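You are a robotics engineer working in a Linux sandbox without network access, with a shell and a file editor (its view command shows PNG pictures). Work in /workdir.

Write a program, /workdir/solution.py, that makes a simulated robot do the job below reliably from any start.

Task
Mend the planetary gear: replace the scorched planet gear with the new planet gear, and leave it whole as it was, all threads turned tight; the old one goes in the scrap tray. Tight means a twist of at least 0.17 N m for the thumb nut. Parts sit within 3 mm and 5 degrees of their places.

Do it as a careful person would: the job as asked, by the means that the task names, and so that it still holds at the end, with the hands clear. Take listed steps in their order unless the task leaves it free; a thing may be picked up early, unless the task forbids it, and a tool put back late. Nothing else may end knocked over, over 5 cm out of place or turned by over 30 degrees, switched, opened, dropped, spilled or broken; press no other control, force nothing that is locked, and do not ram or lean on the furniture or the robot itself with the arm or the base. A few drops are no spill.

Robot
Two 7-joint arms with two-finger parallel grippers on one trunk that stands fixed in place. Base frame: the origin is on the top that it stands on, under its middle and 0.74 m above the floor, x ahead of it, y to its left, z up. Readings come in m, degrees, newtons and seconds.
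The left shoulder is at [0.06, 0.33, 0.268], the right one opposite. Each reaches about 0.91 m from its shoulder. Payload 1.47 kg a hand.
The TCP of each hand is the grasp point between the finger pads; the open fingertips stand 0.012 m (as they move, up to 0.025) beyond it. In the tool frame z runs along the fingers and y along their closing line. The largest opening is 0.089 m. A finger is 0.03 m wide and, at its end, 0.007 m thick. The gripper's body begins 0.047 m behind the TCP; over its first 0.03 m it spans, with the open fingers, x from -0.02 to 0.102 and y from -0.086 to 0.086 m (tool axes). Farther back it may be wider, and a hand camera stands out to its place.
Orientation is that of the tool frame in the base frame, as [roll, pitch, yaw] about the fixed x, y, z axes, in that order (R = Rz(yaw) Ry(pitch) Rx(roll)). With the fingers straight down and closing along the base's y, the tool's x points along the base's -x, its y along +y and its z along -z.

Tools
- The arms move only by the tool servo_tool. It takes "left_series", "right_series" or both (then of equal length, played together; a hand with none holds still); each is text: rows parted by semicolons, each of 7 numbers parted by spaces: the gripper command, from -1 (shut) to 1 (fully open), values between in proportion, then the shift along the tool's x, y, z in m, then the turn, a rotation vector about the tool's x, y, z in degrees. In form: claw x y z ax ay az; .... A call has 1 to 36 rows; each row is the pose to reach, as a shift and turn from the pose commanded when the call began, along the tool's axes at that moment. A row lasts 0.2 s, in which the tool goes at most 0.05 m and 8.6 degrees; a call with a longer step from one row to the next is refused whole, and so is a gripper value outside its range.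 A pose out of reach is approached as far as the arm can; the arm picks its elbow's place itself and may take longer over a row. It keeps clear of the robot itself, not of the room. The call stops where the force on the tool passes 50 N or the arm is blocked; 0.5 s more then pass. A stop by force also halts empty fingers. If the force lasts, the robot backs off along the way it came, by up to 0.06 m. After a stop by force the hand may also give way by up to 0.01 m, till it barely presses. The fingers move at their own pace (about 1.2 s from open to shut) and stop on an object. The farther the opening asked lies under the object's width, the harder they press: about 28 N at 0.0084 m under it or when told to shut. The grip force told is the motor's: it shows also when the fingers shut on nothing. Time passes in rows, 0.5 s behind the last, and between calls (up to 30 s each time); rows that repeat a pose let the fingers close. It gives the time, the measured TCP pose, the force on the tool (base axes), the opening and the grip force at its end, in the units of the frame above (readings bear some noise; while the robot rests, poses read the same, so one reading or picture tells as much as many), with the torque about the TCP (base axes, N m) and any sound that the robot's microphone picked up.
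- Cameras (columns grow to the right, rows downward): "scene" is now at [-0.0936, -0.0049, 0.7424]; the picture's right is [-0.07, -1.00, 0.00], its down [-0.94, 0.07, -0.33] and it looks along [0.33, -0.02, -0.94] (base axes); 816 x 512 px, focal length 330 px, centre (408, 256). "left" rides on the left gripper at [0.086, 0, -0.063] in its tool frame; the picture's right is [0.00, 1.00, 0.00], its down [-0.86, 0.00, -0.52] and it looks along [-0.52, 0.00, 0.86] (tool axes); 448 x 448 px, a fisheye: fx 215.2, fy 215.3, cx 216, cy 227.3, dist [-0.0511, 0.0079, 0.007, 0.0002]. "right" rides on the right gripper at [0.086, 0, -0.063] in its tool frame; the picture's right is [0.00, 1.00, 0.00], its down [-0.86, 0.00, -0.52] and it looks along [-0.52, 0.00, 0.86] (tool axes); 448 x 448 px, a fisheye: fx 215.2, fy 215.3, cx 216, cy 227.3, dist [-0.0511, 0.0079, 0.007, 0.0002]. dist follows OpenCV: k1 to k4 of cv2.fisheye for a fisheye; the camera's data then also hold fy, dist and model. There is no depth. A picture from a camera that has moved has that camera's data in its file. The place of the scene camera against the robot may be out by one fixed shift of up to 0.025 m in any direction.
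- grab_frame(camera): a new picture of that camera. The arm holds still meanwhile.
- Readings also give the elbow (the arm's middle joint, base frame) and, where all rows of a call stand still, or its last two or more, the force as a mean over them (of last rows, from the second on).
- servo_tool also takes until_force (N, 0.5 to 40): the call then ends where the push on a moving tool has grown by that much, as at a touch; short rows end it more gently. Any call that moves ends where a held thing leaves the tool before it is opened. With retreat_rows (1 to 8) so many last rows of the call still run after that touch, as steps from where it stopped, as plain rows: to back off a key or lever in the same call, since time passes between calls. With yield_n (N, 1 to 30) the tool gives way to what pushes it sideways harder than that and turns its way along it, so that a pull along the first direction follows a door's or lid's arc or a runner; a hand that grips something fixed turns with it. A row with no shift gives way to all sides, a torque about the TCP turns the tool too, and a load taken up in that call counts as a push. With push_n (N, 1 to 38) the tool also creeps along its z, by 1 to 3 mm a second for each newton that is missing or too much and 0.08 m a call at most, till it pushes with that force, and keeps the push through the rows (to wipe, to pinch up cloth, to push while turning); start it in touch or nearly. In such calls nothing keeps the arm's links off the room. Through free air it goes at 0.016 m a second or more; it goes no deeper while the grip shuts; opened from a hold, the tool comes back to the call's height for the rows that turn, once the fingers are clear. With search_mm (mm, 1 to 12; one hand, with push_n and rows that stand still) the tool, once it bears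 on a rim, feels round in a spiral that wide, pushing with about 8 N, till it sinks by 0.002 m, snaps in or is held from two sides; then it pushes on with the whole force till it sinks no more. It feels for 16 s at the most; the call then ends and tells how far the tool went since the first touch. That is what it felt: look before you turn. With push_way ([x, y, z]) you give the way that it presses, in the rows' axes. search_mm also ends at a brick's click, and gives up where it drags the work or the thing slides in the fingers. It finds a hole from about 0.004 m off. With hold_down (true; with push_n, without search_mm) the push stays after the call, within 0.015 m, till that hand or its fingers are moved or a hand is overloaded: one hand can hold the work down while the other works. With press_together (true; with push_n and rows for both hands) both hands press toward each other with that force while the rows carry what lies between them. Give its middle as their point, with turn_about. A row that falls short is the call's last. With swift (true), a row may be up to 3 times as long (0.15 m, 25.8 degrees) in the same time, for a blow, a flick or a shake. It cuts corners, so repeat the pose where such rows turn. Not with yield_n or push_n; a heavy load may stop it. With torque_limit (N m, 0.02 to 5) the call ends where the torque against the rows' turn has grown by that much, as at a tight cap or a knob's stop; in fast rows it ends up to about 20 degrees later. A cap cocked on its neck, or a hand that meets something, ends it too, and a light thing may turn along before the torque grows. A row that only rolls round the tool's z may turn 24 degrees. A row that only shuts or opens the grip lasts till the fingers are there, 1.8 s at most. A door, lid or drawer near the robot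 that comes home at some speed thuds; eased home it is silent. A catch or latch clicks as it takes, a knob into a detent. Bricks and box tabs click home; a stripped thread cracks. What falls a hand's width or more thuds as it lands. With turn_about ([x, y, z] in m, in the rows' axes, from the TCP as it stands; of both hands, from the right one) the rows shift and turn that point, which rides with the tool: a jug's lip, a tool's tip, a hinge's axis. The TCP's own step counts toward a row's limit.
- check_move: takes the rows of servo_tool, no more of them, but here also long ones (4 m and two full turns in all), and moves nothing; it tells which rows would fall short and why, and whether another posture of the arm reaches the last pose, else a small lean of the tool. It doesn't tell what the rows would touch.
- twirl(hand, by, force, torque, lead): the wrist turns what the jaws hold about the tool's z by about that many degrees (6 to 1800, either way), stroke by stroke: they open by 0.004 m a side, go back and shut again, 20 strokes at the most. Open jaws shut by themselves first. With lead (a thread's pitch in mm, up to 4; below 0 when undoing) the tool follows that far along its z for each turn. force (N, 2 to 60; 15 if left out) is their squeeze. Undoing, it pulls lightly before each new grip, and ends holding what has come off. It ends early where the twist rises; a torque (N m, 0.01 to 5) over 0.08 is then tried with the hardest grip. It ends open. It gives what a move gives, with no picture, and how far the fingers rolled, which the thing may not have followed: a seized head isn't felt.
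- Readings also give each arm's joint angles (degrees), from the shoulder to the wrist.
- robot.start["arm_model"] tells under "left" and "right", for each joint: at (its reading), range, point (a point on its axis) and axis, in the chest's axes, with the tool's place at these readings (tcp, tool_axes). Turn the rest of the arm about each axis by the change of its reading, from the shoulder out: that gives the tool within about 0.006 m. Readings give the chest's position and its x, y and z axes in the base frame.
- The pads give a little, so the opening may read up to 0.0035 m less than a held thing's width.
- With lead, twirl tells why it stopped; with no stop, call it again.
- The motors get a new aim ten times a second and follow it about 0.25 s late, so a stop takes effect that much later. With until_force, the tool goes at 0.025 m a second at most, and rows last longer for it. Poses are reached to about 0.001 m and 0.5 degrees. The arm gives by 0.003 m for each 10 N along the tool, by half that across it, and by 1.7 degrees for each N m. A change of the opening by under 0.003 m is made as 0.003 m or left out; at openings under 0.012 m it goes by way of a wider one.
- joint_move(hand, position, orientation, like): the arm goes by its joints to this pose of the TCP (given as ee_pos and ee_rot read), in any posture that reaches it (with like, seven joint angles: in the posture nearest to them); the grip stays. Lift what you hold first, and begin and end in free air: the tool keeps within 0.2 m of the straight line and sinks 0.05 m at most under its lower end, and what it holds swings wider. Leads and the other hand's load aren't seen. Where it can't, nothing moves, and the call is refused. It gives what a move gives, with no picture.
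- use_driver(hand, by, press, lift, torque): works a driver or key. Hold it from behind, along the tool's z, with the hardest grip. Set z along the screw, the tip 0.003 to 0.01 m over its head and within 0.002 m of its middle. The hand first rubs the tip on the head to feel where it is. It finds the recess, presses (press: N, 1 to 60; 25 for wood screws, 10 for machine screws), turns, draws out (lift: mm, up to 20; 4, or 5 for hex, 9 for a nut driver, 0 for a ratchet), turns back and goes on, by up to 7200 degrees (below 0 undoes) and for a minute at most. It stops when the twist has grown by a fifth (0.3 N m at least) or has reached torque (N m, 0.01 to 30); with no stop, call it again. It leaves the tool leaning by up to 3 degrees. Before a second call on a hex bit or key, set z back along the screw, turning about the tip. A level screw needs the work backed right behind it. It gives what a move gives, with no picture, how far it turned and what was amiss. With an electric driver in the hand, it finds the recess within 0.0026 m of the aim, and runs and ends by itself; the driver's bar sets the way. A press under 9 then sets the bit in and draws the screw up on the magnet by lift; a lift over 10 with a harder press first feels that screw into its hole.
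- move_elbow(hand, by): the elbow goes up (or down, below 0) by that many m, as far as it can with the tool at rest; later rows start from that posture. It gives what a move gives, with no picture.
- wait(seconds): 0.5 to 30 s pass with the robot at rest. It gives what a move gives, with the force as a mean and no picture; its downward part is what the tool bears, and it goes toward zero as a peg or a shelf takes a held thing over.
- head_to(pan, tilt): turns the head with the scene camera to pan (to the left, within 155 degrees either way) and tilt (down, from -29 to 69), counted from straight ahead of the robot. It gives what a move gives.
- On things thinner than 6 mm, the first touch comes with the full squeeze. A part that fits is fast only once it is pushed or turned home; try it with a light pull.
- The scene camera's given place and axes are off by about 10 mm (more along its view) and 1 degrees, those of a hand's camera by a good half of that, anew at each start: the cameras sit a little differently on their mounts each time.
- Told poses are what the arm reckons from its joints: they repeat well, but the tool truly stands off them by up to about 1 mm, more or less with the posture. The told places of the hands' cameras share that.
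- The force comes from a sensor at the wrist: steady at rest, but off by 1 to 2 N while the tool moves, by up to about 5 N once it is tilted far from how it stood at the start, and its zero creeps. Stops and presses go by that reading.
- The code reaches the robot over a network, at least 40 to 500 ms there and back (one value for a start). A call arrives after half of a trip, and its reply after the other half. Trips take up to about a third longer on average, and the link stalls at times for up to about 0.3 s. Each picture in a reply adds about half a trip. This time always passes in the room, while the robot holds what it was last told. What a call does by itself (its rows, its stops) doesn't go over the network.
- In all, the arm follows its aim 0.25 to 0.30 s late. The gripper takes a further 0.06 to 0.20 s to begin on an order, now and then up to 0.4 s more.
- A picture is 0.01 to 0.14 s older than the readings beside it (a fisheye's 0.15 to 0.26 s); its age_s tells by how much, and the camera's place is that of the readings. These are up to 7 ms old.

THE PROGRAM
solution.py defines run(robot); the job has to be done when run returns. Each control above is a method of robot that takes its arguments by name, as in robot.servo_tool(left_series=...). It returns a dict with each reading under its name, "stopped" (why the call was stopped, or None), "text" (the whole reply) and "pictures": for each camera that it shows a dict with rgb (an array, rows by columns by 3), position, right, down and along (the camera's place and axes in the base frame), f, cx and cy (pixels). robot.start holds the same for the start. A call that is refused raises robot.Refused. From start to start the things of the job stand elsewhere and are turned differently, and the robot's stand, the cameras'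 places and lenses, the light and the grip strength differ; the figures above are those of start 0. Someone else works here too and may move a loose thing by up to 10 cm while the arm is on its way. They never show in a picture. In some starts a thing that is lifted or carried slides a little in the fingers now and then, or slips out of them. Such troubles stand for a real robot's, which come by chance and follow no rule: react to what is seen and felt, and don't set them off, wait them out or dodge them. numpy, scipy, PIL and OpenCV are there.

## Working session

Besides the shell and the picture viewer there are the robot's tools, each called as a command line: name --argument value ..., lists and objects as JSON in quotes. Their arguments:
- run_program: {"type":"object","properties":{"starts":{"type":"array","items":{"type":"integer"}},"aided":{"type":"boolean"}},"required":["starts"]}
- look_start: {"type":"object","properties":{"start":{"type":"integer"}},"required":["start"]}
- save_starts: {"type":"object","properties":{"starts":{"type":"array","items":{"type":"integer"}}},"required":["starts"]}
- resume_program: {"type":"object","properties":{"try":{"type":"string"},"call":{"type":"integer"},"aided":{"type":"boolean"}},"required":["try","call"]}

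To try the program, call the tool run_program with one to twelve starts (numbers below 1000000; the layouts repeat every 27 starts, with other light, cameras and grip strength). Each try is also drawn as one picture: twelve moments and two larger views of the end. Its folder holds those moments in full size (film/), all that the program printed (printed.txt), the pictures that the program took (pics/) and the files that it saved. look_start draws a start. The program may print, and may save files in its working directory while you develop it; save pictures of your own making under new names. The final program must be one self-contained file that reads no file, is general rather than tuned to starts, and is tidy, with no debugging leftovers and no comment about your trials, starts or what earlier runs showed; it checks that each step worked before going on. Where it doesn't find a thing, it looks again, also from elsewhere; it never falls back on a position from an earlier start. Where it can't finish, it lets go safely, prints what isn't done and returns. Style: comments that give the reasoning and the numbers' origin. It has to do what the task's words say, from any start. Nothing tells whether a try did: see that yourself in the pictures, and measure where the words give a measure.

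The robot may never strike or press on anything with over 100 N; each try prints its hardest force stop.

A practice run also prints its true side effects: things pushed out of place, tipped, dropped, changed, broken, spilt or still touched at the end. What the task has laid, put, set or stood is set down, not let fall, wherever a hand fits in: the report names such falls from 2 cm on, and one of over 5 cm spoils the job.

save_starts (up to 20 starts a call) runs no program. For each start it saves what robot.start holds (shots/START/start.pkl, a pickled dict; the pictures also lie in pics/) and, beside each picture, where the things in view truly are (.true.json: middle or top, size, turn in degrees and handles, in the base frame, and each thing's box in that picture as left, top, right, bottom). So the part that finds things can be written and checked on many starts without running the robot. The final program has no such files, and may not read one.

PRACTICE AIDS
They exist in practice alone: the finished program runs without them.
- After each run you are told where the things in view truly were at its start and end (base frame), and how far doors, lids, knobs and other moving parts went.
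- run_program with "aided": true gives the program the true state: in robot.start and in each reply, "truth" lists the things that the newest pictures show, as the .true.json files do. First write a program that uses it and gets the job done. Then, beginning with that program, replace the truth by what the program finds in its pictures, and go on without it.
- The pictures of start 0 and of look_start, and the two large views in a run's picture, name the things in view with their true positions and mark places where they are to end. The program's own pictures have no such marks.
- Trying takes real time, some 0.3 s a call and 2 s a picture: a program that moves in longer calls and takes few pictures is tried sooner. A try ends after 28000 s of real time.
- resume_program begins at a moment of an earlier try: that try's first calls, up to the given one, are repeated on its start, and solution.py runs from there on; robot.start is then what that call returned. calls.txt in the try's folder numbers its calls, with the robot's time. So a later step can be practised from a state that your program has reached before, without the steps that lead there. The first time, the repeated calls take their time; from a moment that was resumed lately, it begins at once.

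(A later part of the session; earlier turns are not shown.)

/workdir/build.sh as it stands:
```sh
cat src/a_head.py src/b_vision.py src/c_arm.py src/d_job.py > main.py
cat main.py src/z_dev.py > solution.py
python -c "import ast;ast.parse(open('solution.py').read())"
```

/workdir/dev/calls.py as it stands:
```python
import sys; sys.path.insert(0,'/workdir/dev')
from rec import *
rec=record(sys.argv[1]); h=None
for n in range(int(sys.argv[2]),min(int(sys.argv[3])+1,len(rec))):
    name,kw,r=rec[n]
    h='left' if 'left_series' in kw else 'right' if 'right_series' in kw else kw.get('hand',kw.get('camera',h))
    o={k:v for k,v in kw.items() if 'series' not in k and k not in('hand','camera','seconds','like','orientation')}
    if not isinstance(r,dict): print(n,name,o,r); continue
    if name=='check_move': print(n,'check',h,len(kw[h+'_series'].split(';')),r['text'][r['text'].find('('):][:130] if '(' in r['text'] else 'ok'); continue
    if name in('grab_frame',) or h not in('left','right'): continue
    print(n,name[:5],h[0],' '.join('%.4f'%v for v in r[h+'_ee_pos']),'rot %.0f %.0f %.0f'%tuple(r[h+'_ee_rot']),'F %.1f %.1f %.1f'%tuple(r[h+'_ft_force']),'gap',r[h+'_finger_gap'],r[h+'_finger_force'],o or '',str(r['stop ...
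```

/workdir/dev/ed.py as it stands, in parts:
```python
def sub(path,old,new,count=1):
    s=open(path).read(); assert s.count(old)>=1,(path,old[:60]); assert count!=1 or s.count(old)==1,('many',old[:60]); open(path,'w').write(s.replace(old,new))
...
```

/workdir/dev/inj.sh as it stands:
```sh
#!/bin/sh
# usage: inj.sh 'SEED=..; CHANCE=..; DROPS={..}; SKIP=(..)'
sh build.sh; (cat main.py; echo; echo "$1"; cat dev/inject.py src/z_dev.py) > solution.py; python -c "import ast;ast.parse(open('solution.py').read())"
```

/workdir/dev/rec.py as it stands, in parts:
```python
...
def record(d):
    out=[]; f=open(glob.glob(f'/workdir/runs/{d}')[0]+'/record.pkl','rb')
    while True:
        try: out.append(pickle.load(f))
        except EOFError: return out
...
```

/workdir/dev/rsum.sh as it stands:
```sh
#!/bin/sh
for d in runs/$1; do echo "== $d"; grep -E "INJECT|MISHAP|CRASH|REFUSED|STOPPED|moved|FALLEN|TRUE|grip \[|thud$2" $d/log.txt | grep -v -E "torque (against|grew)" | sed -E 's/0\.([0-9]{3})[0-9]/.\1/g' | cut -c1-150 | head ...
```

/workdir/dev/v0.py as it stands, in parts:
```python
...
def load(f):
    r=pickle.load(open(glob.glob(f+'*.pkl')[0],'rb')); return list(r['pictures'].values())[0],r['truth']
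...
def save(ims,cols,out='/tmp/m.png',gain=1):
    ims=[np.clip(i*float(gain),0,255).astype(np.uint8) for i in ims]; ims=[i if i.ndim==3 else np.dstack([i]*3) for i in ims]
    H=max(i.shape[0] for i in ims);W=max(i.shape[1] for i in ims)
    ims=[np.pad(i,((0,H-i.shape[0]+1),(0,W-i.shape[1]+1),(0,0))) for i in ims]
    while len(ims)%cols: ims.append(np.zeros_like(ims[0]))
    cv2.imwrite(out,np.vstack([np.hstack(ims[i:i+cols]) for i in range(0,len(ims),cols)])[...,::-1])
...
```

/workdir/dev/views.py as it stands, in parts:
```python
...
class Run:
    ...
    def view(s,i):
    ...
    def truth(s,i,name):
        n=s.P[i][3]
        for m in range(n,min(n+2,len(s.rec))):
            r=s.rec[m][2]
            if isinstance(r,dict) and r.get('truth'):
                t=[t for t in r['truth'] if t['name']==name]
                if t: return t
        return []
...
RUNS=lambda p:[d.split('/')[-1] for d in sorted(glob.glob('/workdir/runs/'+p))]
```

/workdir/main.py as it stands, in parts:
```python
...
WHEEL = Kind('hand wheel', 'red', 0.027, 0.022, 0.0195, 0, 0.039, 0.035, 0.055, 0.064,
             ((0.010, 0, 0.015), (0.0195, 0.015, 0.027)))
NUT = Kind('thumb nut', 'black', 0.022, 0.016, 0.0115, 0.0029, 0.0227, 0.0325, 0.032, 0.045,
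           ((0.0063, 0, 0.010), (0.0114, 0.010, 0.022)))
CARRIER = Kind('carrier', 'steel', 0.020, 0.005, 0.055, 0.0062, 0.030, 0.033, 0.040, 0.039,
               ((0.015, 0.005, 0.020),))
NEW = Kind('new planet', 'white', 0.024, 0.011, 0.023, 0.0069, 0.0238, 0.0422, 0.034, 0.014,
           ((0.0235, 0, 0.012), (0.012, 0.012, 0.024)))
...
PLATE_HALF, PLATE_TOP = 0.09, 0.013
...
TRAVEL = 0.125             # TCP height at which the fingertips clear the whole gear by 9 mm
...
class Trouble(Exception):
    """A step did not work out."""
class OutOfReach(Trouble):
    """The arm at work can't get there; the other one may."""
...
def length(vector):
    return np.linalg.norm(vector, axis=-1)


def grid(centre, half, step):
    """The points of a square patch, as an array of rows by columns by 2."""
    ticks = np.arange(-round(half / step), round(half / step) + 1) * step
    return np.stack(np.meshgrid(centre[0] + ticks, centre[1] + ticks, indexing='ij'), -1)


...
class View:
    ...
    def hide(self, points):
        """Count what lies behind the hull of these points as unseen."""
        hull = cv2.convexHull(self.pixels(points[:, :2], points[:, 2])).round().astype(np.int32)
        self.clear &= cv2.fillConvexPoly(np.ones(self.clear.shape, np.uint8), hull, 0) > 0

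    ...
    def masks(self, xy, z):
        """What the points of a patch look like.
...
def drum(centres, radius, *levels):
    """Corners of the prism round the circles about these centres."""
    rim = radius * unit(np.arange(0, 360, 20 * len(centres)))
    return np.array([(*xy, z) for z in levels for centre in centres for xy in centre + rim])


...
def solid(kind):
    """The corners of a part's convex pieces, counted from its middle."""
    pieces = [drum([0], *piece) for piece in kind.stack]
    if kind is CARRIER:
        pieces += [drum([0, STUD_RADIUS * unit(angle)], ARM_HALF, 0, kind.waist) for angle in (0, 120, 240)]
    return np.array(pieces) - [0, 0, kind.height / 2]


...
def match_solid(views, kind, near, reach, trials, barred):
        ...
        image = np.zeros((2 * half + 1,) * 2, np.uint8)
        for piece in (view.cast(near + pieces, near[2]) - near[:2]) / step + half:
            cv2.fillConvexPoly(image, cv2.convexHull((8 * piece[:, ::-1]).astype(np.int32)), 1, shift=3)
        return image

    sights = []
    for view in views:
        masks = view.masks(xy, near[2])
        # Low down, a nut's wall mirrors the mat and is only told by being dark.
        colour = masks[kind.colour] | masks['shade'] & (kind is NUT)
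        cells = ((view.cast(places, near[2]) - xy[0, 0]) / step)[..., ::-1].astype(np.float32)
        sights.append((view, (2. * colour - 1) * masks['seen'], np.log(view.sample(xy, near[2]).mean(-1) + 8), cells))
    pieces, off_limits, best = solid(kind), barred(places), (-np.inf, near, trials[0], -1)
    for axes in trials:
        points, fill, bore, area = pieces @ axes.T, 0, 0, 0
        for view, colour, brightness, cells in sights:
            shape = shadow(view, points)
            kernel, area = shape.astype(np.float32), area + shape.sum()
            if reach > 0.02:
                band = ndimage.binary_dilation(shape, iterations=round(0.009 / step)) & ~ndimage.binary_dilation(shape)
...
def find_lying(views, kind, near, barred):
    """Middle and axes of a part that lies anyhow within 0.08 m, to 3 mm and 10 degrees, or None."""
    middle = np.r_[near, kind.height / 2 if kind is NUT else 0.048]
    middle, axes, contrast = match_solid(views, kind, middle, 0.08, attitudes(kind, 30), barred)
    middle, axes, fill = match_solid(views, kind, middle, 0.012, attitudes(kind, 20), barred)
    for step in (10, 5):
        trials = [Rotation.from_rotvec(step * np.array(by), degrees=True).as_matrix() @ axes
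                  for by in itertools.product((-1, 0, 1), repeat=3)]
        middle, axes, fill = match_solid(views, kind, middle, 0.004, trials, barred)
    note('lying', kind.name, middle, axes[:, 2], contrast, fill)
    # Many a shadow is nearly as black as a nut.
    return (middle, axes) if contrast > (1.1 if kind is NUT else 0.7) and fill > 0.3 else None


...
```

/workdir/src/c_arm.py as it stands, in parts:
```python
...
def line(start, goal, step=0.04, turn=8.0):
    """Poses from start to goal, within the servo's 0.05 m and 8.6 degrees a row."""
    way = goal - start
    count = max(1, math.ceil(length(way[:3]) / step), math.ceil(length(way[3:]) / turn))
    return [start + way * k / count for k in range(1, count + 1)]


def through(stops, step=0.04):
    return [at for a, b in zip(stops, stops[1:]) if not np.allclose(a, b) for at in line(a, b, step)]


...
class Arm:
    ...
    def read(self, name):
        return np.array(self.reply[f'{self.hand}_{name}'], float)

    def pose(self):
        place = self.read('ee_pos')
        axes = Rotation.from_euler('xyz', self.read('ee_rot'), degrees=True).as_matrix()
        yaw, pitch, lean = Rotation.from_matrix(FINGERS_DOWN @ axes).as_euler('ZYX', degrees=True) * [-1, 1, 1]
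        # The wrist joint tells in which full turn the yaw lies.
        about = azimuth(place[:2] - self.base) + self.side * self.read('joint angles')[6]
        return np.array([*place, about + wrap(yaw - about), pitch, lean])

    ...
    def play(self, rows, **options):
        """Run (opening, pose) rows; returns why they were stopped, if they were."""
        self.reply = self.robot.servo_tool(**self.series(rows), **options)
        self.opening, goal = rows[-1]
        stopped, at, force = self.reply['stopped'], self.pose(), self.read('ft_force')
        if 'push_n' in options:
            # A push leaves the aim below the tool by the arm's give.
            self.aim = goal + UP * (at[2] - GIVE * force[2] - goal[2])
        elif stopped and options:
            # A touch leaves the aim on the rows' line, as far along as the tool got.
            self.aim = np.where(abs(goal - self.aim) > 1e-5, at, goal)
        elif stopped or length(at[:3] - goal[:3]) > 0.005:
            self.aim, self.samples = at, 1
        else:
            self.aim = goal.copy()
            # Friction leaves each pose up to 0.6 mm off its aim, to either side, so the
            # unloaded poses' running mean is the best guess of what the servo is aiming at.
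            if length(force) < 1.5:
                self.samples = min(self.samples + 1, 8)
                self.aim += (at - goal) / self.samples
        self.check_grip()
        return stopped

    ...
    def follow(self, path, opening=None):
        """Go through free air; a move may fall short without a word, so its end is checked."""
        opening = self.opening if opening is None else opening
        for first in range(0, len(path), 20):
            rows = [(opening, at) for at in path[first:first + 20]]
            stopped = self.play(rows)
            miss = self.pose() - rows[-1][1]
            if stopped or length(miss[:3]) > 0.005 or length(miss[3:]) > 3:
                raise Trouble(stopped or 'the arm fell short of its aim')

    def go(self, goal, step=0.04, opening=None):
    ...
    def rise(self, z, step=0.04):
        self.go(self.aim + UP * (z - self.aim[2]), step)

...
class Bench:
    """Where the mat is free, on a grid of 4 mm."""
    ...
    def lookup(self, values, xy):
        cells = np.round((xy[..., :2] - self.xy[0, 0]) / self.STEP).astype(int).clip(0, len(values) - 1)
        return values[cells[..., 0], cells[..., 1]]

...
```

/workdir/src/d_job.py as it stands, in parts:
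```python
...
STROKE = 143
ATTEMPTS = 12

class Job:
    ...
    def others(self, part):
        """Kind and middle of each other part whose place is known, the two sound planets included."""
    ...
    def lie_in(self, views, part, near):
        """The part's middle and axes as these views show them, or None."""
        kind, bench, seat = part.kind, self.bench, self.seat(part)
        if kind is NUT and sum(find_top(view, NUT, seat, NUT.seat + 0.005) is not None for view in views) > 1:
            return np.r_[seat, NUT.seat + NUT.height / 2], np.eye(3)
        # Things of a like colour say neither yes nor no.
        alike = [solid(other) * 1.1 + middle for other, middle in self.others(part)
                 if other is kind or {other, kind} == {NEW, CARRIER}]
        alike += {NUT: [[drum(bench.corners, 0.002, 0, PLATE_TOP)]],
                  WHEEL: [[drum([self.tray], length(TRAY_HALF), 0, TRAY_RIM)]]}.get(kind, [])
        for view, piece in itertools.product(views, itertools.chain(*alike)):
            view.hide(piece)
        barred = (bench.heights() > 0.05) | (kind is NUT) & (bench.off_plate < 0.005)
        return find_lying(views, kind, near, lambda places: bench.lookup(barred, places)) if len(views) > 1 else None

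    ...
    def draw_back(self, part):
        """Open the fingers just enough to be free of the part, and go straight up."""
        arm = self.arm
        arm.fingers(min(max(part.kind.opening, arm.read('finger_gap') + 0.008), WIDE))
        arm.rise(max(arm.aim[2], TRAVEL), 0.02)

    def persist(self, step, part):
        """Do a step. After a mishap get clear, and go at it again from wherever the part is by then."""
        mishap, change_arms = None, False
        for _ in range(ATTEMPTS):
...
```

```bash
cd /workdir && cat dev/rec.py dev/views.py dev/ed.py | head -90; python - <<'E'
import sys; sys.path.insert(0,'dev')
from rec import *
import numpy as np
from PIL import Image
ims=[]
for d,ks in (('024_start5',(22,23,24)),('024_start8',(23,24,25))):
    rec=record(d)
    pics=[list(r['pictures'].values())[0]['rgb'] for n,kw,r in rec if n=='grab_frame']
    ims.append(np.hstack([pics[k][:330] for k in ks]))
Image.fromarray(np.vstack(ims)).save('/tmp/m.png')
E
```

```text
import pickle,sys,glob,numpy as np,cv2
sys.path[:0]=['/workdir','/workdir/dev']
from v0 import save
np.set_printoptions(linewidth=200,suppress=True,precision=2)
def record(d):
    out=[]; f=open(glob.glob(f'/workdir/runs/{d}')[0]+'/record.pkl','rb')
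    while True:
        try: out.append(pickle.load(f))
        except EOFError: return out
def pictures(rec):
    """1-based list of (picture, last reading, truth, call number)"""
    out=[None]; last=rec[0][2]
    for n,(name,kw,r) in enumerate(rec):
        if isinstance(r,dict) and 'left_ee_pos' in r: last=r
        if name=='grab_frame': out.append((r['pictures'][kw['camera']],last,r.get('truth'),n,kw['camera']))
    return out
"""Calibrated views of a recorded run."""
import sys; sys.path.insert(0,'/workdir/dev')
from rec import *
import os,re
import main as M
from main import *
class Run:
    def __init__(s,d):
        s.d=d; s.rec=record(d); s.P=pictures(s.rec); s.start=s.rec[0][2]
        s.log=open(glob.glob(f'/workdir/runs/{d}')[0]+'/log.txt').read().split('\n')
        first=[i for i in range(1,len(s.P)) if s.P[i][4]!='scene'][0]; s.hand=s.P[first][4]
        s.mount,s.mat=np.zeros(6),None
        cache=f'/tmp/cal_{d}.pkl'
        if not os.path.exists(cache):
            vs=[s.view(i) for i in range(first,first+11) if s.P[i][1][s.hand+'_finger_gap']>0.08]
            ring=find_ring(vs[0],np.array(s.P[first][1][s.hand+'_ee_pos'][:2]),0.09)
            s.mount,s.centre=fit_mount([v.picture for v in vs],ring[0])
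            v=s.view(first); v.learn_mat(s.centre)
            pickle.dump((s.mount,s.centre,v.mat),open(cache,'wb'))
        s.mount,s.centre,s.mat=pickle.load(open(cache,'rb'))
    def view(s,i):
        pic,last,_,_,h=s.P[i]
        place=np.array(last[h+'_ee_pos']); axes=Rotation.from_euler('xyz',last[h+'_ee_rot'],degrees=True).as_matrix()
        st=s.start; a0=Rotation.from_euler('xyz',st[h+'_ee_rot'],degrees=True).as_matrix()
        lens=(st['pictures'][h]['position']-np.array(st[h+'_ee_pos']))@a0
        view=View(dict(pic,position=place+axes@lens),s.mount,s.mat); half=last[h+'_finger_gap']/2
        for side in (-1,1):
            finger=[(x,side*y,z) for x in(-.02,.02) for z,sp in((.027,.012),(-.04,.05)) for y in(half-.002,half+sp)]
            view.hide(place+np.array(finger)@axes.T)
        view.clear[310:]=False
        return view
    def at(s,pattern):
        return [int(l.split()[2][1:]) for l in s.log if re.search(pattern,l) and re.match(r' *\d+s c\d+ p\d+',l)]
    def truth(s,i,name):
        n=s.P[i][3]
        for m in range(n,min(n+2,len(s.rec))):
            r=s.rec[m][2]
            if isinstance(r,dict) and r.get('truth'):
                t=[t for t in r['truth'] if t['name']==name]
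                if t: return t
        return []
    def tcp(s,i): return np.array(s.P[i][1][s.P[i][4]+'_ee_pos'])
RUNS=lambda p:[d.split('/')[-1] for d in sorted(glob.glob('/workdir/runs/'+p))]
def sub(path,old,new,count=1):
    s=open(path).read(); assert s.count(old)>=1,(path,old[:60]); assert count!=1 or s.count(old)==1,('many',old[:60]); open(path,'w').write(s.replace(old,new))
def between(path,a,b,new):
    s=open(path).read(); i=s.index(a); j=s.index(b,i+1); open(path,'w').write(s[:i]+new+s[j:])
A,B,C,D='src/a_head.py','src/b_vision.py','src/c_arm.py','src/d_job.py'
```

View /tmp/m.png

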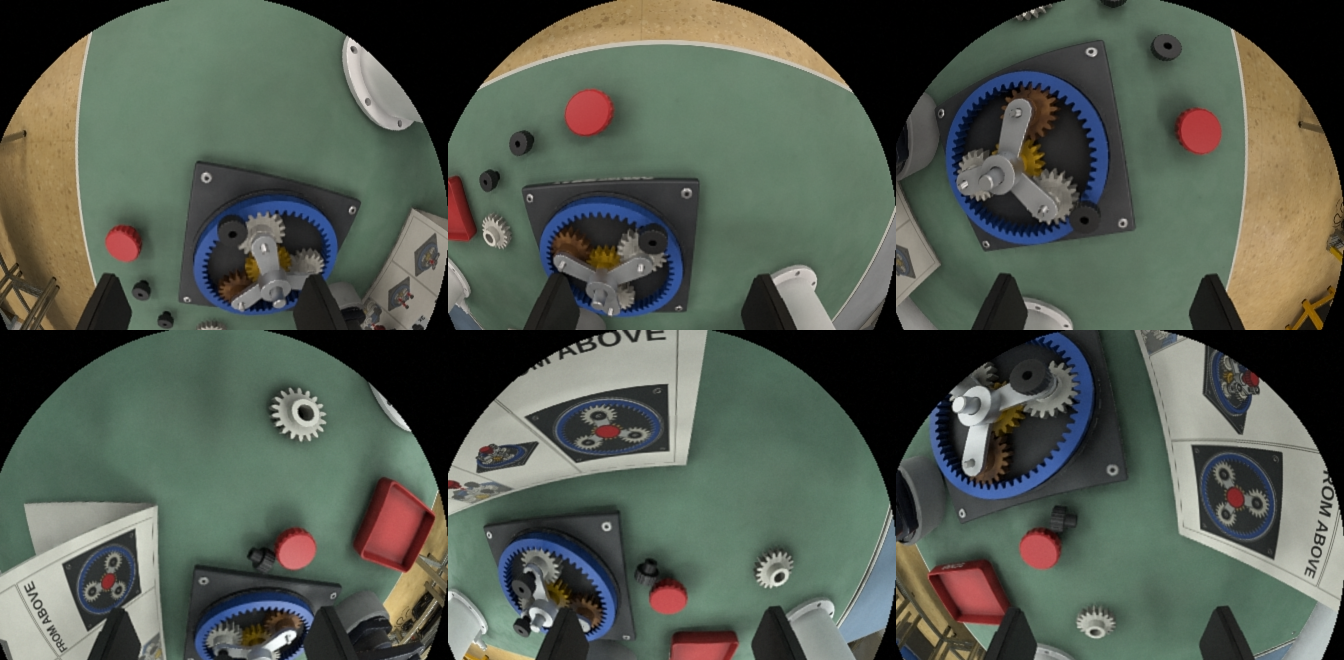

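```bash
cd /workdir && sh build.sh && cat > /tmp/t8.py <<'E'
import sys; sys.path.insert(0,'/workdir/dev')
from views import *
for d in RUNS('024_*')+RUNS('021_*'):
    log=open(f'/workdir/runs/{d}/log.txt').read()
    if 'lying thumb nut' not in log: continue
    R=Run(d)
    first=[i for i in range(1,len(R.P)) if R.P[i][4]!='scene'][0]
    bench=Bench(R.centre,[R.view(i) for i in range(first,first+11)])
    for k,l in enumerate(R.log):
        m=re.match(r' *\d+s c\d+ p(\d+) lying thumb nut \[(\S+) (\S+) \S+\] \[.*\] (\S+) (\S+)',l)
        if not m: continue
        p=int(m[1]); xy=np.array([float(m[2]),float(m[3])]); c,f=float(m[4]),float(m[5])
        if c<0.7 or f<0.3 or R.P[p][4]!=R.hand: continue
        tr=R.truth(p,'thumb nut'); hit=any(length(np.array(t['centre'][:2])-xy)<0.008 for t in tr)
        fr=[]
        for i in (p-2,p-1,p):
            if R.P[i][4]!=R.hand: continue
            g=grid(xy,0.03,0.001); ms=R.view(i).masks(g,0.011); disc=(length(g-xy)<0.008)&ms['seen']
            if disc.sum()>20: fr.append(ms['black'][disc].mean())
        was=bench.lookup(ndimage.uniform_filter(1.*bench.free,5),xy)
        print(d,p,xy,'HIT ' if hit else 'no  ','c %.2f f %.2f'%(c,f),'black',np.array(fr),'was mat %.2f'%was)
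E
python /tmp/t8.py
```

```text
024_start17 42 [ 0.08 -0.1 ] no   c 1.01 f 0.66 black [0.11 0.02 0.14] was mat 0.40
024_start17 45 [ 0.2  -0.15] HIT  c 1.42 f 0.91 black [1.   0.94 0.96] was mat 1.00
024_start17 48 [ 0.2  -0.15] HIT  c 1.59 f 0.93 black [1.   0.99 0.91] was mat 1.00
024_start17 51 [ 0.25 -0.21] HIT  c 1.51 f 0.90 black [0.95 0.97 0.97] was mat 1.00
024_start17 54 [ 0.25 -0.21] HIT  c 1.76 f 0.91 black [1.   0.99 0.96] was mat 1.00
024_start17 58 [ 0.24 -0.1 ] HIT  c 1.45 f 0.86 black [0.95 0.97 0.99] was mat 1.00
024_start17 62 [ 0.22 -0.11] HIT  c 1.65 f 0.93 black [1.   1.   0.99] was mat 1.00
024_start17 68 [0.32 0.05] no   c 0.91 f 0.88 black [0.   0.13 0.11] was mat 1.00
024_start17 74 [0.32 0.05] no   c 1.22 f 0.92 black [0.45 0.81 0.58] was mat 1.00
024_start17 78 [ 0.3  -0.04] HIT  c 1.56 f 0.89 black [0.92 0.94 0.96] was mat 1.00
024_start17 82 [0.29 0.12] HIT  c 1.60 f 0.94 black [1.   1.   0.97] was mat 1.00
024_start24 19 [0.26 0.04] HIT  c 1.52 f 0.90 black [0.99 0.99 0.99] was mat 1.00
024_start24 22 [0.26 0.04] HIT  c 1.59 f 0.89 black [0.99 0.96 0.93] was mat 1.00
024_start24 26 [0.28 0.05] HIT  c 1.51 f 0.91 black [0.97 0.97 1.  ] was mat 1.00
024_start5 31 [ 0.29 -0.09] no   c 0.99 f 0.74 black [0. 0. 0.] was mat 1.00
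024_start5 40 [ 0.29 -0.09] no   c 0.87 f 0.78 black [0. 0. 0.] was mat 1.00
024_start5 49 [ 0.29 -0.09] no   c 0.99 f 0.74 black [0. 0. 0.] was mat 1.00
024_start5 58 [0.19 0.14] no   c 0.89 f 0.39 black [0. 0. 0.] was mat 0.04
024_start5 64 [-0.   -0.02] no   c 0.75 f 0.82 black [0.94 1.   1.  ] was mat 0.00
024_start5 79 [0.18 0.24] no   c 0.85 f 0.89 black [0. 0. 0.] was mat -0.00
024_start5 82 [0.25 0.24] no   c 0.83 f 0.97 black [0. 0. 0.] was mat 0.00
024_start8 26 [ 0.18 -0.08] HIT  c 1.10 f 0.89 black [0.95 0.95 0.98] was mat 1.00
024_start8 29 [ 0.18 -0.08] HIT  c 1.04 f 0.86 black [0.98 0.94 0.99] was mat 1.00
024_start8 41 [ 0.07 -0.17] no   c 1.02 f 0.75 black [0.13 0.03 0.12] was mat 0.52
024_start8 47 [-0.03 -0.18] no   c 1.00 f 1.00 black [0. 0. 0.] was mat -0.00
024_start8 56 [ 0.07 -0.19] no   c 1.02 f 0.61 black [0. 0. 0.] was mat 0.20
```

```bash
cd /workdir && sh dev/rsum.sh '024_start17' '|lying|parked' 200 | tail -32; python - <<'E'
import sys; sys.path.insert(0,'dev')
from rec import *
import numpy as np
from PIL import Image
rec=record('024_start17')
pics=[list(r['pictures'].values())[0]['rgb'] for n,kw,r in rec if n=='grab_frame']
Image.fromarray(np.hstack([pics[k][:330] for k in (71,72,73)])).save('/tmp/m.png')
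E
```

```text
 524s c337 p58 FALLEN thumb nut [.236 -.097 .011] [0.9 .305 .219]
 529s c339 p58 grip [.249 -.094 .031 11.2 -25.0 .000] .030 [.015 -.000] 5.000 .022
 548s c350 p59 parked None [.223 -.104] 9.100
 548s c350 p59 MISHAP thumb nut Astray('the thumb nut is not seen to stand where it was put')
 565s c364 p62 lying thumb nut [.219 -.105 .011] [.083 -.090 1.0] 1.6453 .929
 565s c364 p62 TRUE (([.219 -.106 .011], 0))
 565s c364 p62 FALLEN thumb nut [.219 -.105 .011] [.083 -.090 1.0]
 570s c366 p62 grip [.219 -.106 .031 .000 .000 .000] .031 [.001 .000] 4.7885 .022
 590s c379 p64 parked ([.223 -.104], .000) [.223 -.104] 89.9000
 697s c413 p65 INJECT thumb nut 1 16 [.206 .039 .092 63.8 -.071 .061]
 700s c415 p65 MISHAP thumb nut Astray('the fingers are empty')
 717s c429 p68 lying thumb nut [.318 .047 .011] [-0.9 -.222 .477] .911 .880
 734s c441 p71 lying thumb nut [.155 .034 .011] [-.219 .286 0.9] -1 -1
 753s c454 p74 lying thumb nut [.324 .048 .011] [.090 .091 -1.0] 1.2235 .921
 753s c454 p74 TRUE (([.336 .054 .011], 90))
 753s c454 p74 FALLEN thumb nut [.324 .048 .011] [.090 .091 -1.0]
 759s c468 p74 grip [.327 .050 .030 22.5 12.0 .000] .029 [-.014 -.000] -25.0000 .022
 778s c479 p75 parked None [.295 -.037] -67.5000
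 778s c479 p75 MISHAP thumb nut Astray('the thumb nut is not seen to stand where it was put')
 794s c493 p78 lying thumb nut [.296 -.039 .011] [-.478 0.9 -.045] 1.5607 .894
 794s c493 p78 TRUE (([.295 -.039 .011], 90))
 794s c493 p78 FALLEN thumb nut [.296 -.039 .011] [-.478 0.9 -.045]
 802s c495 p78 grip [.289 -.024 .030 -67.5 50.0 .000] .032 [-.014 .000] -25.0000 .022
 825s c507 p79 parked None [.291 .111] 9.000
 825s c507 p79 MISHAP thumb nut Astray('the thumb nut is not seen to stand where it was put')
 844s c522 p82 lying thumb nut [.291 .116 .011] [.087 -.087 1.0] 1.6010 .935
 844s c522 p82 TRUE (([.291 .115 .011], 0))
 844s c522 p82 FALLEN thumb nut [.291 .116 .011] [.087 -.087 1.0]
 849s c524 p82 grip [.292 .115 .031 .000 .000 .000] .031 [.001 .000] 5.0127 .022
 870s c537 p84 parked ([.292 -.036], .000) [.292 -.037] 9.100
 990s c580 p87 parked ([.294 .122], .000) [.295 .123] 26.5000
1019s c600 p90 parked ([.312 -.125], .000) [.311 -.124] -12.012
```

View /tmp/m.png

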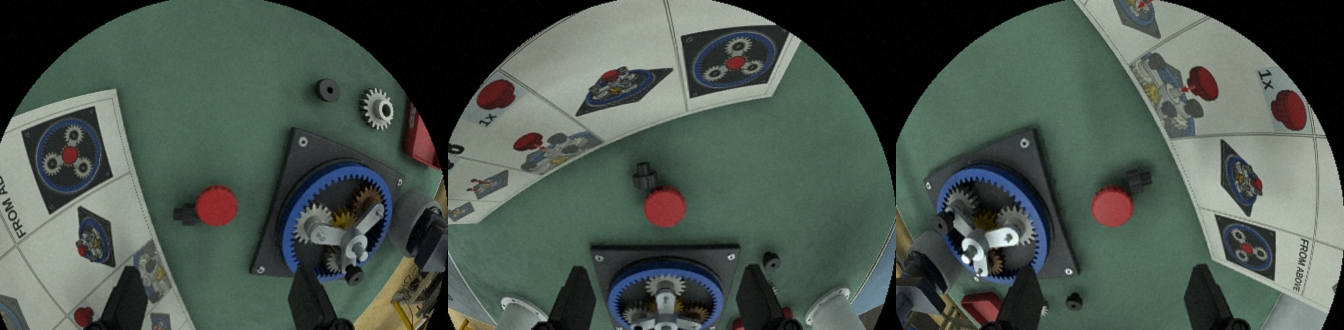

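```bash
cd /workdir && cat dev/lie_test.py | head -40; cat > /tmp/t9.py <<'E'
import sys; sys.path.insert(0,'/workdir/dev')
from views import *
import pickle
ev=[]
for d in RUNS('024_*'):
    R=Run(d)
    first=[i for i in range(1,len(R.P)) if R.P[i][4]!='scene'][0]
    bench=Bench(R.centre,[R.view(i) for i in range(first,first+11)])
    for k,l in enumerate(R.log):
        m=re.match(r' *\d+s c\d+ p(\d+) lying thumb nut \[(\S+) (\S+) \S+\] \[.*\] (\S+) (\S+)',l)
        if not m: continue
        p=int(m[1]); xy=np.array([float(m[2]),float(m[3])]); c,f=float(m[4]),float(m[5])
        if c<0.7 or any(R.P[i][4]!=R.hand for i in (p-2,p-1,p)): continue
        tr={}
        for i in (p-2,p-1,p):
            for name in ('thumb nut','hand wheel'):
                for t in R.truth(i,name): tr[(name,)+tuple(np.round(t['centre'],2))]=t
        nuts=[t for t in tr.values() if t['name']=='thumb nut']
        me=[t for t in nuts if length(np.array(t['centre'][:2])-xy)<0.025]
        ev.append(dict(d=d,p=p,xy=xy,views=[R.view(i) for i in (p-2,p-1,p)],me=me[0] if me else None,others=[t for t in tr.values() if not me or t is not me[0]],corners=bench.corners))
pickle.dump(ev,open('/tmp/nut_ev.pkl','wb')); print(len(ev), ev[1]['me'])
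E
python /tmp/t9.py
```

```text
import sys,time,itertools; sys.path.insert(0,'/workdir/dev')
from fallen import mkview,save,pickle
import main as M
from main import *
LAST=[]
M.note=lambda *a: LAST.append(a)
KINDS={k.name:k for k in (WHEEL,NUT,CARRIER,NEW,OLD)}
TN={'hand wheel':WHEEL,'thumb nut':NUT,'planet carrier':CARRIER,'scorched planet gear':OLD,'planet gear':NEW}
if __name__=='__main__':
    S=pickle.load(open('/workdir/dev/samples.pkl','rb')); name=sys.argv[1]; ims=[]
    rng=np.random.default_rng(0)
    for s in [s for s in S if s['name']==name and len(s['pics'])>3]:
        kind=KINDS[name]; c0=s['t'][:3]
        if kind is NUT and c0[2]>0.013: continue
        views=[mkview(s,*p) for p in s['pics'][1:4]]; t0=time.time()
        for t in s['truth']:
            k=TN.get(t['name']); c=np.array(t.get('centre',[0,0,0]))
            if k and k is not CARRIER and length(c-c0)>0.003 and (k is kind or {k,kind}<={NEW,CARRIER}):
                for v in views:
                    for piece in solid(k): v.hide(piece*1.1+c)
            if t['name']=='scrap tray' and kind is WHEEL:
                for v in views: v.hide(drum([c[:2]],0.078,0,0.024))
        if kind is NUT:
            for v in views: v.hide(np.array([(*(s['centre']+0.092*np.array([a,b])),z) for a in(-1,1) for b in(-1,1) for z in(0,0.014)]))
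        near=c0[:2]+rng.uniform(-.03,.03,2); no=lambda p:np.zeros(p.shape[:2],bool)
        find_lying(views,kind,near,no); _,_,c,ax,con,fill=LAST[-1]; t1=time.time()-t0
        # the same with the part itself barred, to see what a false find scores
        find_lying(views,kind,near,lambda p:length(p[...,:2]-c0[:2])<2*kind.radius+0.01); f=LAST[-1]
        print('r%3d z%2d tilt%3d | err'%(length(s['t'][:2]-s['centre'])*1e3,s['t'][2]*1e3,s['t'][3]),np.round((c-c0)*1e3),'tilt %3d con %.2f fill %.2f %.1fs | false %.2f %.2f'%(np.degrees(np.arccos(np.clip(ax[2],-1,1))),con,fill,t1,f[4],f[5]))
30 {'name': 'thumb nut', 'centre': [0.197, -0.146, 0.011], 'size': [0.023, 0.023, 0.022], 'yaw': -10.0, 'tilt': 90, 'foot_top_z': [-0.003, 0.025]}
```

```bash
cd /workdir && python - <<'E'
import sys; sys.path.insert(0,'dev')
from ed import *
sub(B,"""        # Low down, a nut's wall mirrors the mat and is only told by being dark.
        colour = masks[kind.colour] | masks['shade'] & (kind is NUT)
""","""        # Low down, a nut's wall mirrors the mat and looks like any shadow, so shade says little.
        colour = np.where(masks[kind.colour], 1, np.where(masks['shade'] & (kind is NUT), SHADE, -1.)) * masks['seen']
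""")
sub(B,"(view, (2. * colour - 1) * masks['seen'], np.log","(view, colour, np.log")
E
sh build.sh; cat > /tmp/t10.py <<'E'
import sys; sys.path.insert(0,'/workdir/dev')
from views import *
import pickle,copy
ev=pickle.load(open('/tmp/nut_ev.pkl','rb')); LAST=[]; M.note=lambda *a:LAST.append(a)
for e in ev:
    out=[]
    for shade,hidewheel in ((1,0),(0.3,0),(0.3,1),(0,1)):
        M.SHADE=shade; vs=copy.deepcopy(e['views'])
        for v in vs:
            v.hide(drum(e['corners'],0.002,0,PLATE_TOP))
            for t in e['others']:
                k=NUT if t['name']=='thumb nut' else WHEEL
                if k is NUT or hidewheel:
                    for piece in solid(k): v.hide(piece*1.1+t['centre'])
        find_lying(vs,NUT,e['xy']+[0.013,-0.009],lambda p:np.zeros(p.shape[:2],bool)); _,_,c,ax,con,fill=LAST[-1]
        err=length(c[:2]-e['me']['centre'][:2])*1e3 if e['me'] else -1
        out.append('e%4.1f t%3d c%.2f f%.2f'%(err,np.degrees(np.arccos(np.clip(ax[2],-1,1))),con,fill))
    print(e['d'][9:],e['p'],e['me']['tilt'] if e['me'] else '--',' | '.join(out))
E
python /tmp/t10.py
```

```text
17 42 -- e-1.0 t 99 c0.95 f0.66 | e-1.0 t 14 c0.70 f0.98 | e-1.0 t 14 c0.70 f0.98 | e-1.0 t 14 c0.70 f0.98
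17 45 90 e 0.4 t 95 c1.57 f0.90 | e 0.4 t 95 c1.41 f0.76 | e 0.4 t 95 c1.41 f0.76 | e 0.4 t 94 c1.35 f0.70
17 48 90 e 0.4 t 91 c1.54 f0.92 | e 0.4 t 91 c1.39 f0.77 | e 0.4 t 91 c1.39 f0.77 | e 0.4 t 88 c1.33 f0.72
17 51 90 e 0.8 t 95 c1.53 f0.90 | e 0.8 t 95 c1.37 f0.79 | e 0.8 t 95 c1.37 f0.79 | e 0.8 t 92 c1.36 f0.76
17 54 90 e 0.8 t 90 c1.70 f0.91 | e 0.8 t 91 c1.51 f0.76 | e 0.8 t 91 c1.51 f0.76 | e 0.8 t 92 c1.42 f0.69
17 58 90 e 1.5 t 77 c1.40 f0.86 | e 0.6 t 86 c1.26 f0.74 | e 0.6 t 86 c1.26 f0.74 | e 0.6 t 86 c1.21 f0.67
17 62 0 e 0.2 t  7 c1.54 f0.93 | e 0.2 t  4 c1.46 f0.81 | e 0.2 t  4 c1.46 f0.81 | e 0.2 t  4 c1.44 f0.76
17 68 90 e15.7 t 16 c1.17 f0.93 | e 1.8 t 60 c1.09 f0.70 | e 0.9 t 70 c1.12 f0.63 | e 0.9 t 70 c1.07 f0.59
17 74 90 e12.8 t172 c1.20 f0.92 | e 5.7 t 68 c1.14 f0.78 | e 0.7 t 97 c1.21 f0.84 | e 0.7 t 90 c1.16 f0.82
17 78 90 e 3.4 t 63 c1.59 f0.82 | e 0.2 t 88 c1.38 f0.72 | e 0.2 t 88 c1.38 f0.72 | e 0.2 t 87 c1.29 f0.65
17 82 0 e 1.3 t  7 c1.61 f0.93 | e 1.3 t  4 c1.48 f0.82 | e 1.3 t  4 c1.48 f0.82 | e 1.0 t 10 c1.43 f0.77
24 19 90 e 1.5 t 76 c1.51 f0.89 | e 1.1 t 86 c1.34 f0.79 | e 1.1 t 86 c1.34 f0.79 | e 0.1 t 90 c1.27 f0.73
24 22 90 e 0.1 t 90 c1.47 f0.93 | e 0.1 t 91 c1.34 f0.80 | e 0.1 t 91 c1.34 f0.80 | e 0.1 t 91 c1.28 f0.75
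24 26 90 e 0.0 t 90 c1.51 f0.91 | e 0.0 t 90 c1.37 f0.76 | e 0.0 t 90 c1.36 f0.76 | e 0.0 t 94 c1.30 f0.69
5 25 -- e-1.0 t 80 c0.94 f0.15 | e-1.0 t 98 c0.62 f-0.18 | e-1.0 t 18 c0.61 f-0.00 | e-1.0 t 18 c0.59 f-0.00
5 31 -- e-1.0 t 14 c0.90 f0.74 | e-1.0 t 14 c0.70 f-0.00 | e-1.0 t 14 c0.70 f-0.00 | e-1.0 t 14 c0.70 f-0.00
5 34 -- e-1.0 t174 c0.93 f0.10 | e-1.0 t173 c0.63 f-0.24 | e-1.0 t 16 c0.60 f-0.00 | e-1.0 t 16 c0.58 f-0.00
5 40 -- e-1.0 t 21 c0.88 f0.78 | e-1.0 t 11 c0.63 f-0.00 | e-1.0 t 11 c0.64 f-0.00 | e-1.0 t 11 c0.63 f-0.00
5 43 -- e-1.0 t 44 c0.95 f0.09 | e-1.0 t175 c0.65 f-0.18 | e-1.0 t 73 c0.53 f0.02 | e-1.0 t 77 c0.51 f0.01
5 49 -- e-1.0 t 18 c0.94 f0.72 | e-1.0 t 95 c0.62 f0.17 | e-1.0 t 11 c0.62 f-0.00 | e-1.0 t 11 c0.62 f-0.00
5 58 -- e-1.0 t 15 c0.81 f0.00 | e-1.0 t 15 c0.81 f-0.00 | e-1.0 t 15 c0.81 f-0.00 | e-1.0 t 15 c0.82 f-0.00
5 61 0 e 1.6 t 11 c1.61 f0.94 | e 1.6 t 10 c1.48 f0.81 | e 1.6 t 10 c1.48 f0.81 | e 2.6 t 15 c1.43 f0.76
5 64 -- e-1.0 t 52 c0.76 f0.31 | e-1.0 t 52 c0.76 f0.31 | e-1.0 t 52 c0.76 f0.31 | e-1.0 t 52 c0.76 f0.31
5 79 -- e-1.0 t 43 c0.80 f0.89 | e-1.0 t 58 c0.55 f0.19 | e-1.0 t 58 c0.55 f0.19 | e-1.0 t170 c0.47 f-0.02
5 82 -- e-1.0 t 50 c0.85 f0.97 | e-1.0 t 46 c0.57 f0.28 | e-1.0 t 46 c0.57 f0.28 | e-1.0 t 11 c0.46 f-0.01
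8 26 90 e 3.4 t 44 c1.09 f0.89 | e 0.3 t 98 c1.13 f0.78 | e 0.3 t100 c1.12 f0.77 | e 0.3 t 98 c1.10 f0.72
8 29 90 e 3.5 t 61 c1.01 f0.85 | e 3.5 t 61 c1.00 f0.73 | e 3.5 t 61 c0.96 f0.71 | e 3.5 t 67 c0.94 f0.68
8 41 -- e-1.0 t 70 c1.11 f0.76 | e-1.0 t 97 c0.77 f0.21 | e-1.0 t 97 c0.77 f0.21 | e-1.0 t 97 c0.63 f-0.03
8 47 -- e-1.0 t 11 c1.06 f1.00 | e-1.0 t 16 c0.68 f0.30 | e-1.0 t 16 c0.68 f0.30 | e-1.0 t180 c0.52 f-0.05
8 56 -- e-1.0 t 16 c1.04 f0.61 | e-1.0 t  9 c0.71 f0.09 | e-1.0 t  9 c0.71 f0.09 | e-1.0 t173 c0.58 f-0.08
```

```bash
cd /workdir && python - <<'E'
import sys; sys.path.insert(0,'dev')
from rec import *
rec=record('024_start5')
for n in (224,225,226,227,266,267,268):
    r=rec[n][2]; h='right'
    print(n, rec[n][0], [len(v.split(';')) for k,v in rec[n][1].items() if 'series' in k], r.get('right_ee_pos'), r.get('right_ee_rot'), r.get('right_joint angles'), [l for l in r['text'].split('\n') if 'reach' in l or 'short' in l])
E
python dev/calls.py 024_start8 102 112 | cut -c1-170; python dev/calls.py 024_start17 155 170 | cut -c1-170
```

```text
224 grab_frame [] None None None []
225 check_move [22] None None None ['every row is in reach']
226 servo_tool [20] [0.1514, -0.2283, 0.1348] [180.0, -0.1, -72.5] [30.3, -88.3, 20.1, 181.2, 20.1, 87.2, 102.5] []
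227 servo_tool [1] [0.1486, -0.23, 0.1353] [179.9, 0.0, -75.2] [26.7, -91.2, 23.9, 181.0, 23.9, 90.4, 101.5] ["right hand out of reach, approached as far as the arm can: row 1 (row 1: the arm would meet the robot's body; short by 0.006 m and 5.0 degrees)"]
266 check_move [22] None None None ['every row is in reach']
267 servo_tool [20] [0.1515, -0.2285, 0.1352] [-179.6, 0.0, -72.5] [26.1, -90.7, 24.7, 180.9, 24.6, 89.5, 98.2] []
268 servo_tool [1] [0.1514, -0.2286, 0.1349] [-179.8, -0.1, -72.9] [26.0, -90.5, 24.9, 180.9, 24.7, 89.5, 98.5] ["right hand out of reach, approached as far as the arm can: row 1 (row 1: the arm would meet the robot's body; short by 0.009 m and 7.0 degrees)"]
102 servo l 0.1196 -0.1423 0.1252 rot -180 -38 22 F 0.2 -0.3 -0.3 gap 0.05 0.0  
103 servo l 0.1202 -0.1424 0.0318 rot -180 -38 22 F 0.1 0.0 0.1 gap 0.05 0.1 {'until_force': 3} 
104 servo l 0.1201 -0.1424 0.0318 rot -180 -38 22 F 0.3 0.1 0.3 gap 0.0389 22.3  
105 servo l 0.1198 -0.1424 0.0621 rot -180 -38 22 F 0.1 -0.2 -0.5 gap 0.0389 23.0 {'until_force': 32} 
106 check left 10 ok
107 servo l 0.2234 -0.1131 0.0733 rot -180 16 0 F -0.7 0.1 1.1 gap 0.0389 23.3  
108 wait l 0.2234 -0.1130 0.0732 rot -180 16 0 F -0.9 0.1 1.2 gap 0.0389 22.8  
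110 servo l 0.2231 -0.1125 0.0682 rot -180 16 0 F 0.3 -0.2 -0.8 gap 0.0389 22.7 {'until_force': 5} in row 3 (left hand): the force on the tool changed by as much
111 check left 7 ok
112 servo l 0.1595 -0.1025 0.0728 rot 180 16 -22 F 0.2 -0.1 -0.3 gap 0.0389 22.6  
155 servo l 0.4015 -0.0904 0.1253 rot 180 12 -11 F -0.3 -0.7 0.1 gap 0.0501 0.1  
156 servo l 0.4010 -0.0910 0.0352 rot 180 12 -11 F -0.4 -0.7 0.3 gap 0.0501 0.0 {'until_force': 3} 
157 servo l 0.4010 -0.0910 0.0356 rot 180 12 -11 F -0.3 -0.7 0.6 gap 0.0395 27.0  
158 servo l 0.4018 -0.0910 0.0653 rot 180 12 -11 F -0.3 -0.7 -0.2 gap 0.0395 27.1 {'until_force': 32} 
159 check left 14 ok
160 servo l 0.2933 0.0350 0.0723 rot 180 -43 0 F -1.0 2.0 -1.3 gap 0.0392 26.7  
161 wait l 0.2930 0.0351 0.0714 rot 180 -43 0 F -0.8 2.1 -1.3 gap 0.0392 26.9  
163 servo l 0.2936 0.0346 0.0441 rot 180 -42 0 F -1.5 1.8 -0.6 gap 0.0392 28.0 {'until_force': 5} in row 7 (left hand): the force on the tool changed by as much
164 check left 8 ok
165 servo l 0.2887 -0.0418 0.0687 rot 180 -43 0 F -1.0 2.1 -1.2 gap 0.0392 26.8  
166 wait l 0.2890 -0.0412 0.0688 rot 180 -43 0 F -0.9 2.2 -1.2 gap 0.0392 27.0  
168 servo l 0.2890 -0.0411 0.0404 rot 180 -43 0 F -0.9 2.2 -1.2 gap 0.0392 26.8 {'until_force': 5} 
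169 servo l 0.2887 -0.0414 0.0318 rot 180 -43 0 F -1.0 2.1 -0.8 gap 0.0392 27.1 {'until_force': 2} in row 6 (left hand): the force on the tool changed by as much
170 servo l 0.2887 -0.0414 0.0318 rot 180 -43 0 F -0.9 2.1 -1.1 gap 0.0549 0.0  
```

```bash
cd /workdir && python - <<'E'
import sys; sys.path.insert(0,'dev')
from ed import *
sub(B,"""        # Low down, a nut's wall mirrors the mat and looks like any shadow, so shade says little.
        colour = np.where(masks[kind.colour], 1, np.where(masks['shade'] & (kind is NUT), SHADE, -1.)) * masks['seen']
""","""        # Low down, a nut's wall mirrors the mat and looks like any shadow, so shade counts neither way.
        against = ~masks[kind.colour] & ~(masks['shade'] & (kind is NUT))
        colour = (1. * masks[kind.colour] - against) * masks['seen']
""")
sub(B,"""        trials = [Rotation.from_rotvec(step * np.array(by), degrees=True).as_matrix() @ axes
                  for by in itertools.product((-1, 0, 1), repeat=3)]
""","""        tips = (0,) if kind is NUT else (-step, 0, step)
        trials = [Rotation.from_rotvec(by, degrees=True).as_matrix() @ axes
                  for by in itertools.product(tips, tips, (-step, 0, step))]
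""")
sub(B,"""    # Many a shadow is nearly as black as a nut.
    return (middle, axes) if contrast > (1.1 if kind is NUT else 0.7) and fill > 0.3 else None
""","""    # Much on the bench is grey enough to pass for a nut's black, so a nut must stand out better.
    return (middle, axes) if contrast > (0.85 if kind is NUT else 0.7) and fill > 0.3 else None
""")
sub(C,"""        elif stopped or length(at[:3] - goal[:3]) > 0.005:
""","""        elif stopped or apart(at, goal):
""")
sub(C,"""            stopped = self.play(rows)
            miss = self.pose() - rows[-1][1]
            if stopped or length(miss[:3]) > 0.005 or length(miss[3:]) > 3:
                raise Trouble(stopped or 'the arm fell short of its aim')
""","""            if stopped := self.play(rows):
                raise Trouble(stopped)
            if apart(self.pose(), rows[-1][1]):
                raise OutOfReach('the arm fell short of its aim')
""")
sub(C,'''def through(stops''','''def apart(a, b):
    """Whether two poses differ by far more than the servo's own 1 mm and 0.5 degrees."""
    return length(a[:3] - b[:3]) > 0.005 or length(a[3:] - b[3:]) > 3


def through(stops''')
sub(D,"""        # Things of a like colour say neither yes nor no.
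        alike = [solid(other) * 1.1 + middle for other, middle in self.others(part)
                 if other is kind or {other, kind} == {NEW, CARRIER}]
""","""        # Things of a like colour say neither yes nor no, nor does what may hide a small nut.
        alike = [solid(other) * 1.1 + middle for other, middle in self.others(part)
                 if kind in (other, NUT) or {other, kind} == {NEW, CARRIER}]
""")
sub(D,"""        arm.rise(max(arm.aim[2], TRAVEL), 0.02)

    def persist""","""        arm.rise(max(arm.aim[2], TRAVEL), 0.02)
        # Yawing a pitched hand would wind the arm up into its joints' ends.
        arm.play([(arm.opening, at) for at in line(arm.aim, pose(arm.aim, *arm.aim[2:4]))])

    def persist""")
sub(D,"ATTEMPTS = 12","""# At each step. Righting a nut that lies on its head alone takes five.
ATTEMPTS = 20""")
E
grep -n "solid(other)" -B3 -A6 src/d_job.py | head -30
```

```text
384-        if kind is NUT and sum(find_top(view, NUT, seat, NUT.seat + 0.005) is not None for view in views) > 1:
385-            return np.r_[seat, NUT.seat + NUT.height / 2], np.eye(3)
386-        # Things of a like colour say neither yes nor no, nor does what may hide a small nut.
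387:        alike = [solid(other) * 1.1 + middle for other, middle in self.others(part)
388-                 if kind in (other, NUT) or {other, kind} == {NEW, CARRIER}]
389-        alike += {NUT: [[drum(bench.corners, 0.002, 0, PLATE_TOP)]],
390-                  WHEEL: [[drum([self.tray], length(TRAY_HALF), 0, TRAY_RIM)]]}.get(kind, [])
391-        for view, piece in itertools.product(views, itertools.chain(*alike)):
392-            view.hide(piece)
393-        barred = (bench.heights() > 0.05) | (kind is NUT) & (bench.off_plate < 0.005)
```

```bash
cd /workdir && python - <<'E'
import sys; sys.path.insert(0,'dev')
from ed import *
sub(D,"""        alike = [solid(other) * 1.1 + middle for other, middle in self.others(part)
""","""        spin = Rotation.from_euler('z', self.carrier.turn, degrees=True).as_matrix()
        alike = [1.1 * solid(other) @ spin.T + middle for other, middle in self.others(part)
""")
E
sh dev/inj.sh "SEED=5; CHANCE=0.45; DROPS={'thumb nut':3,'hand wheel':1}; SKIP=('thumb nut','carrier','new planet','hand wheel')"
```

```text
(no output)
```

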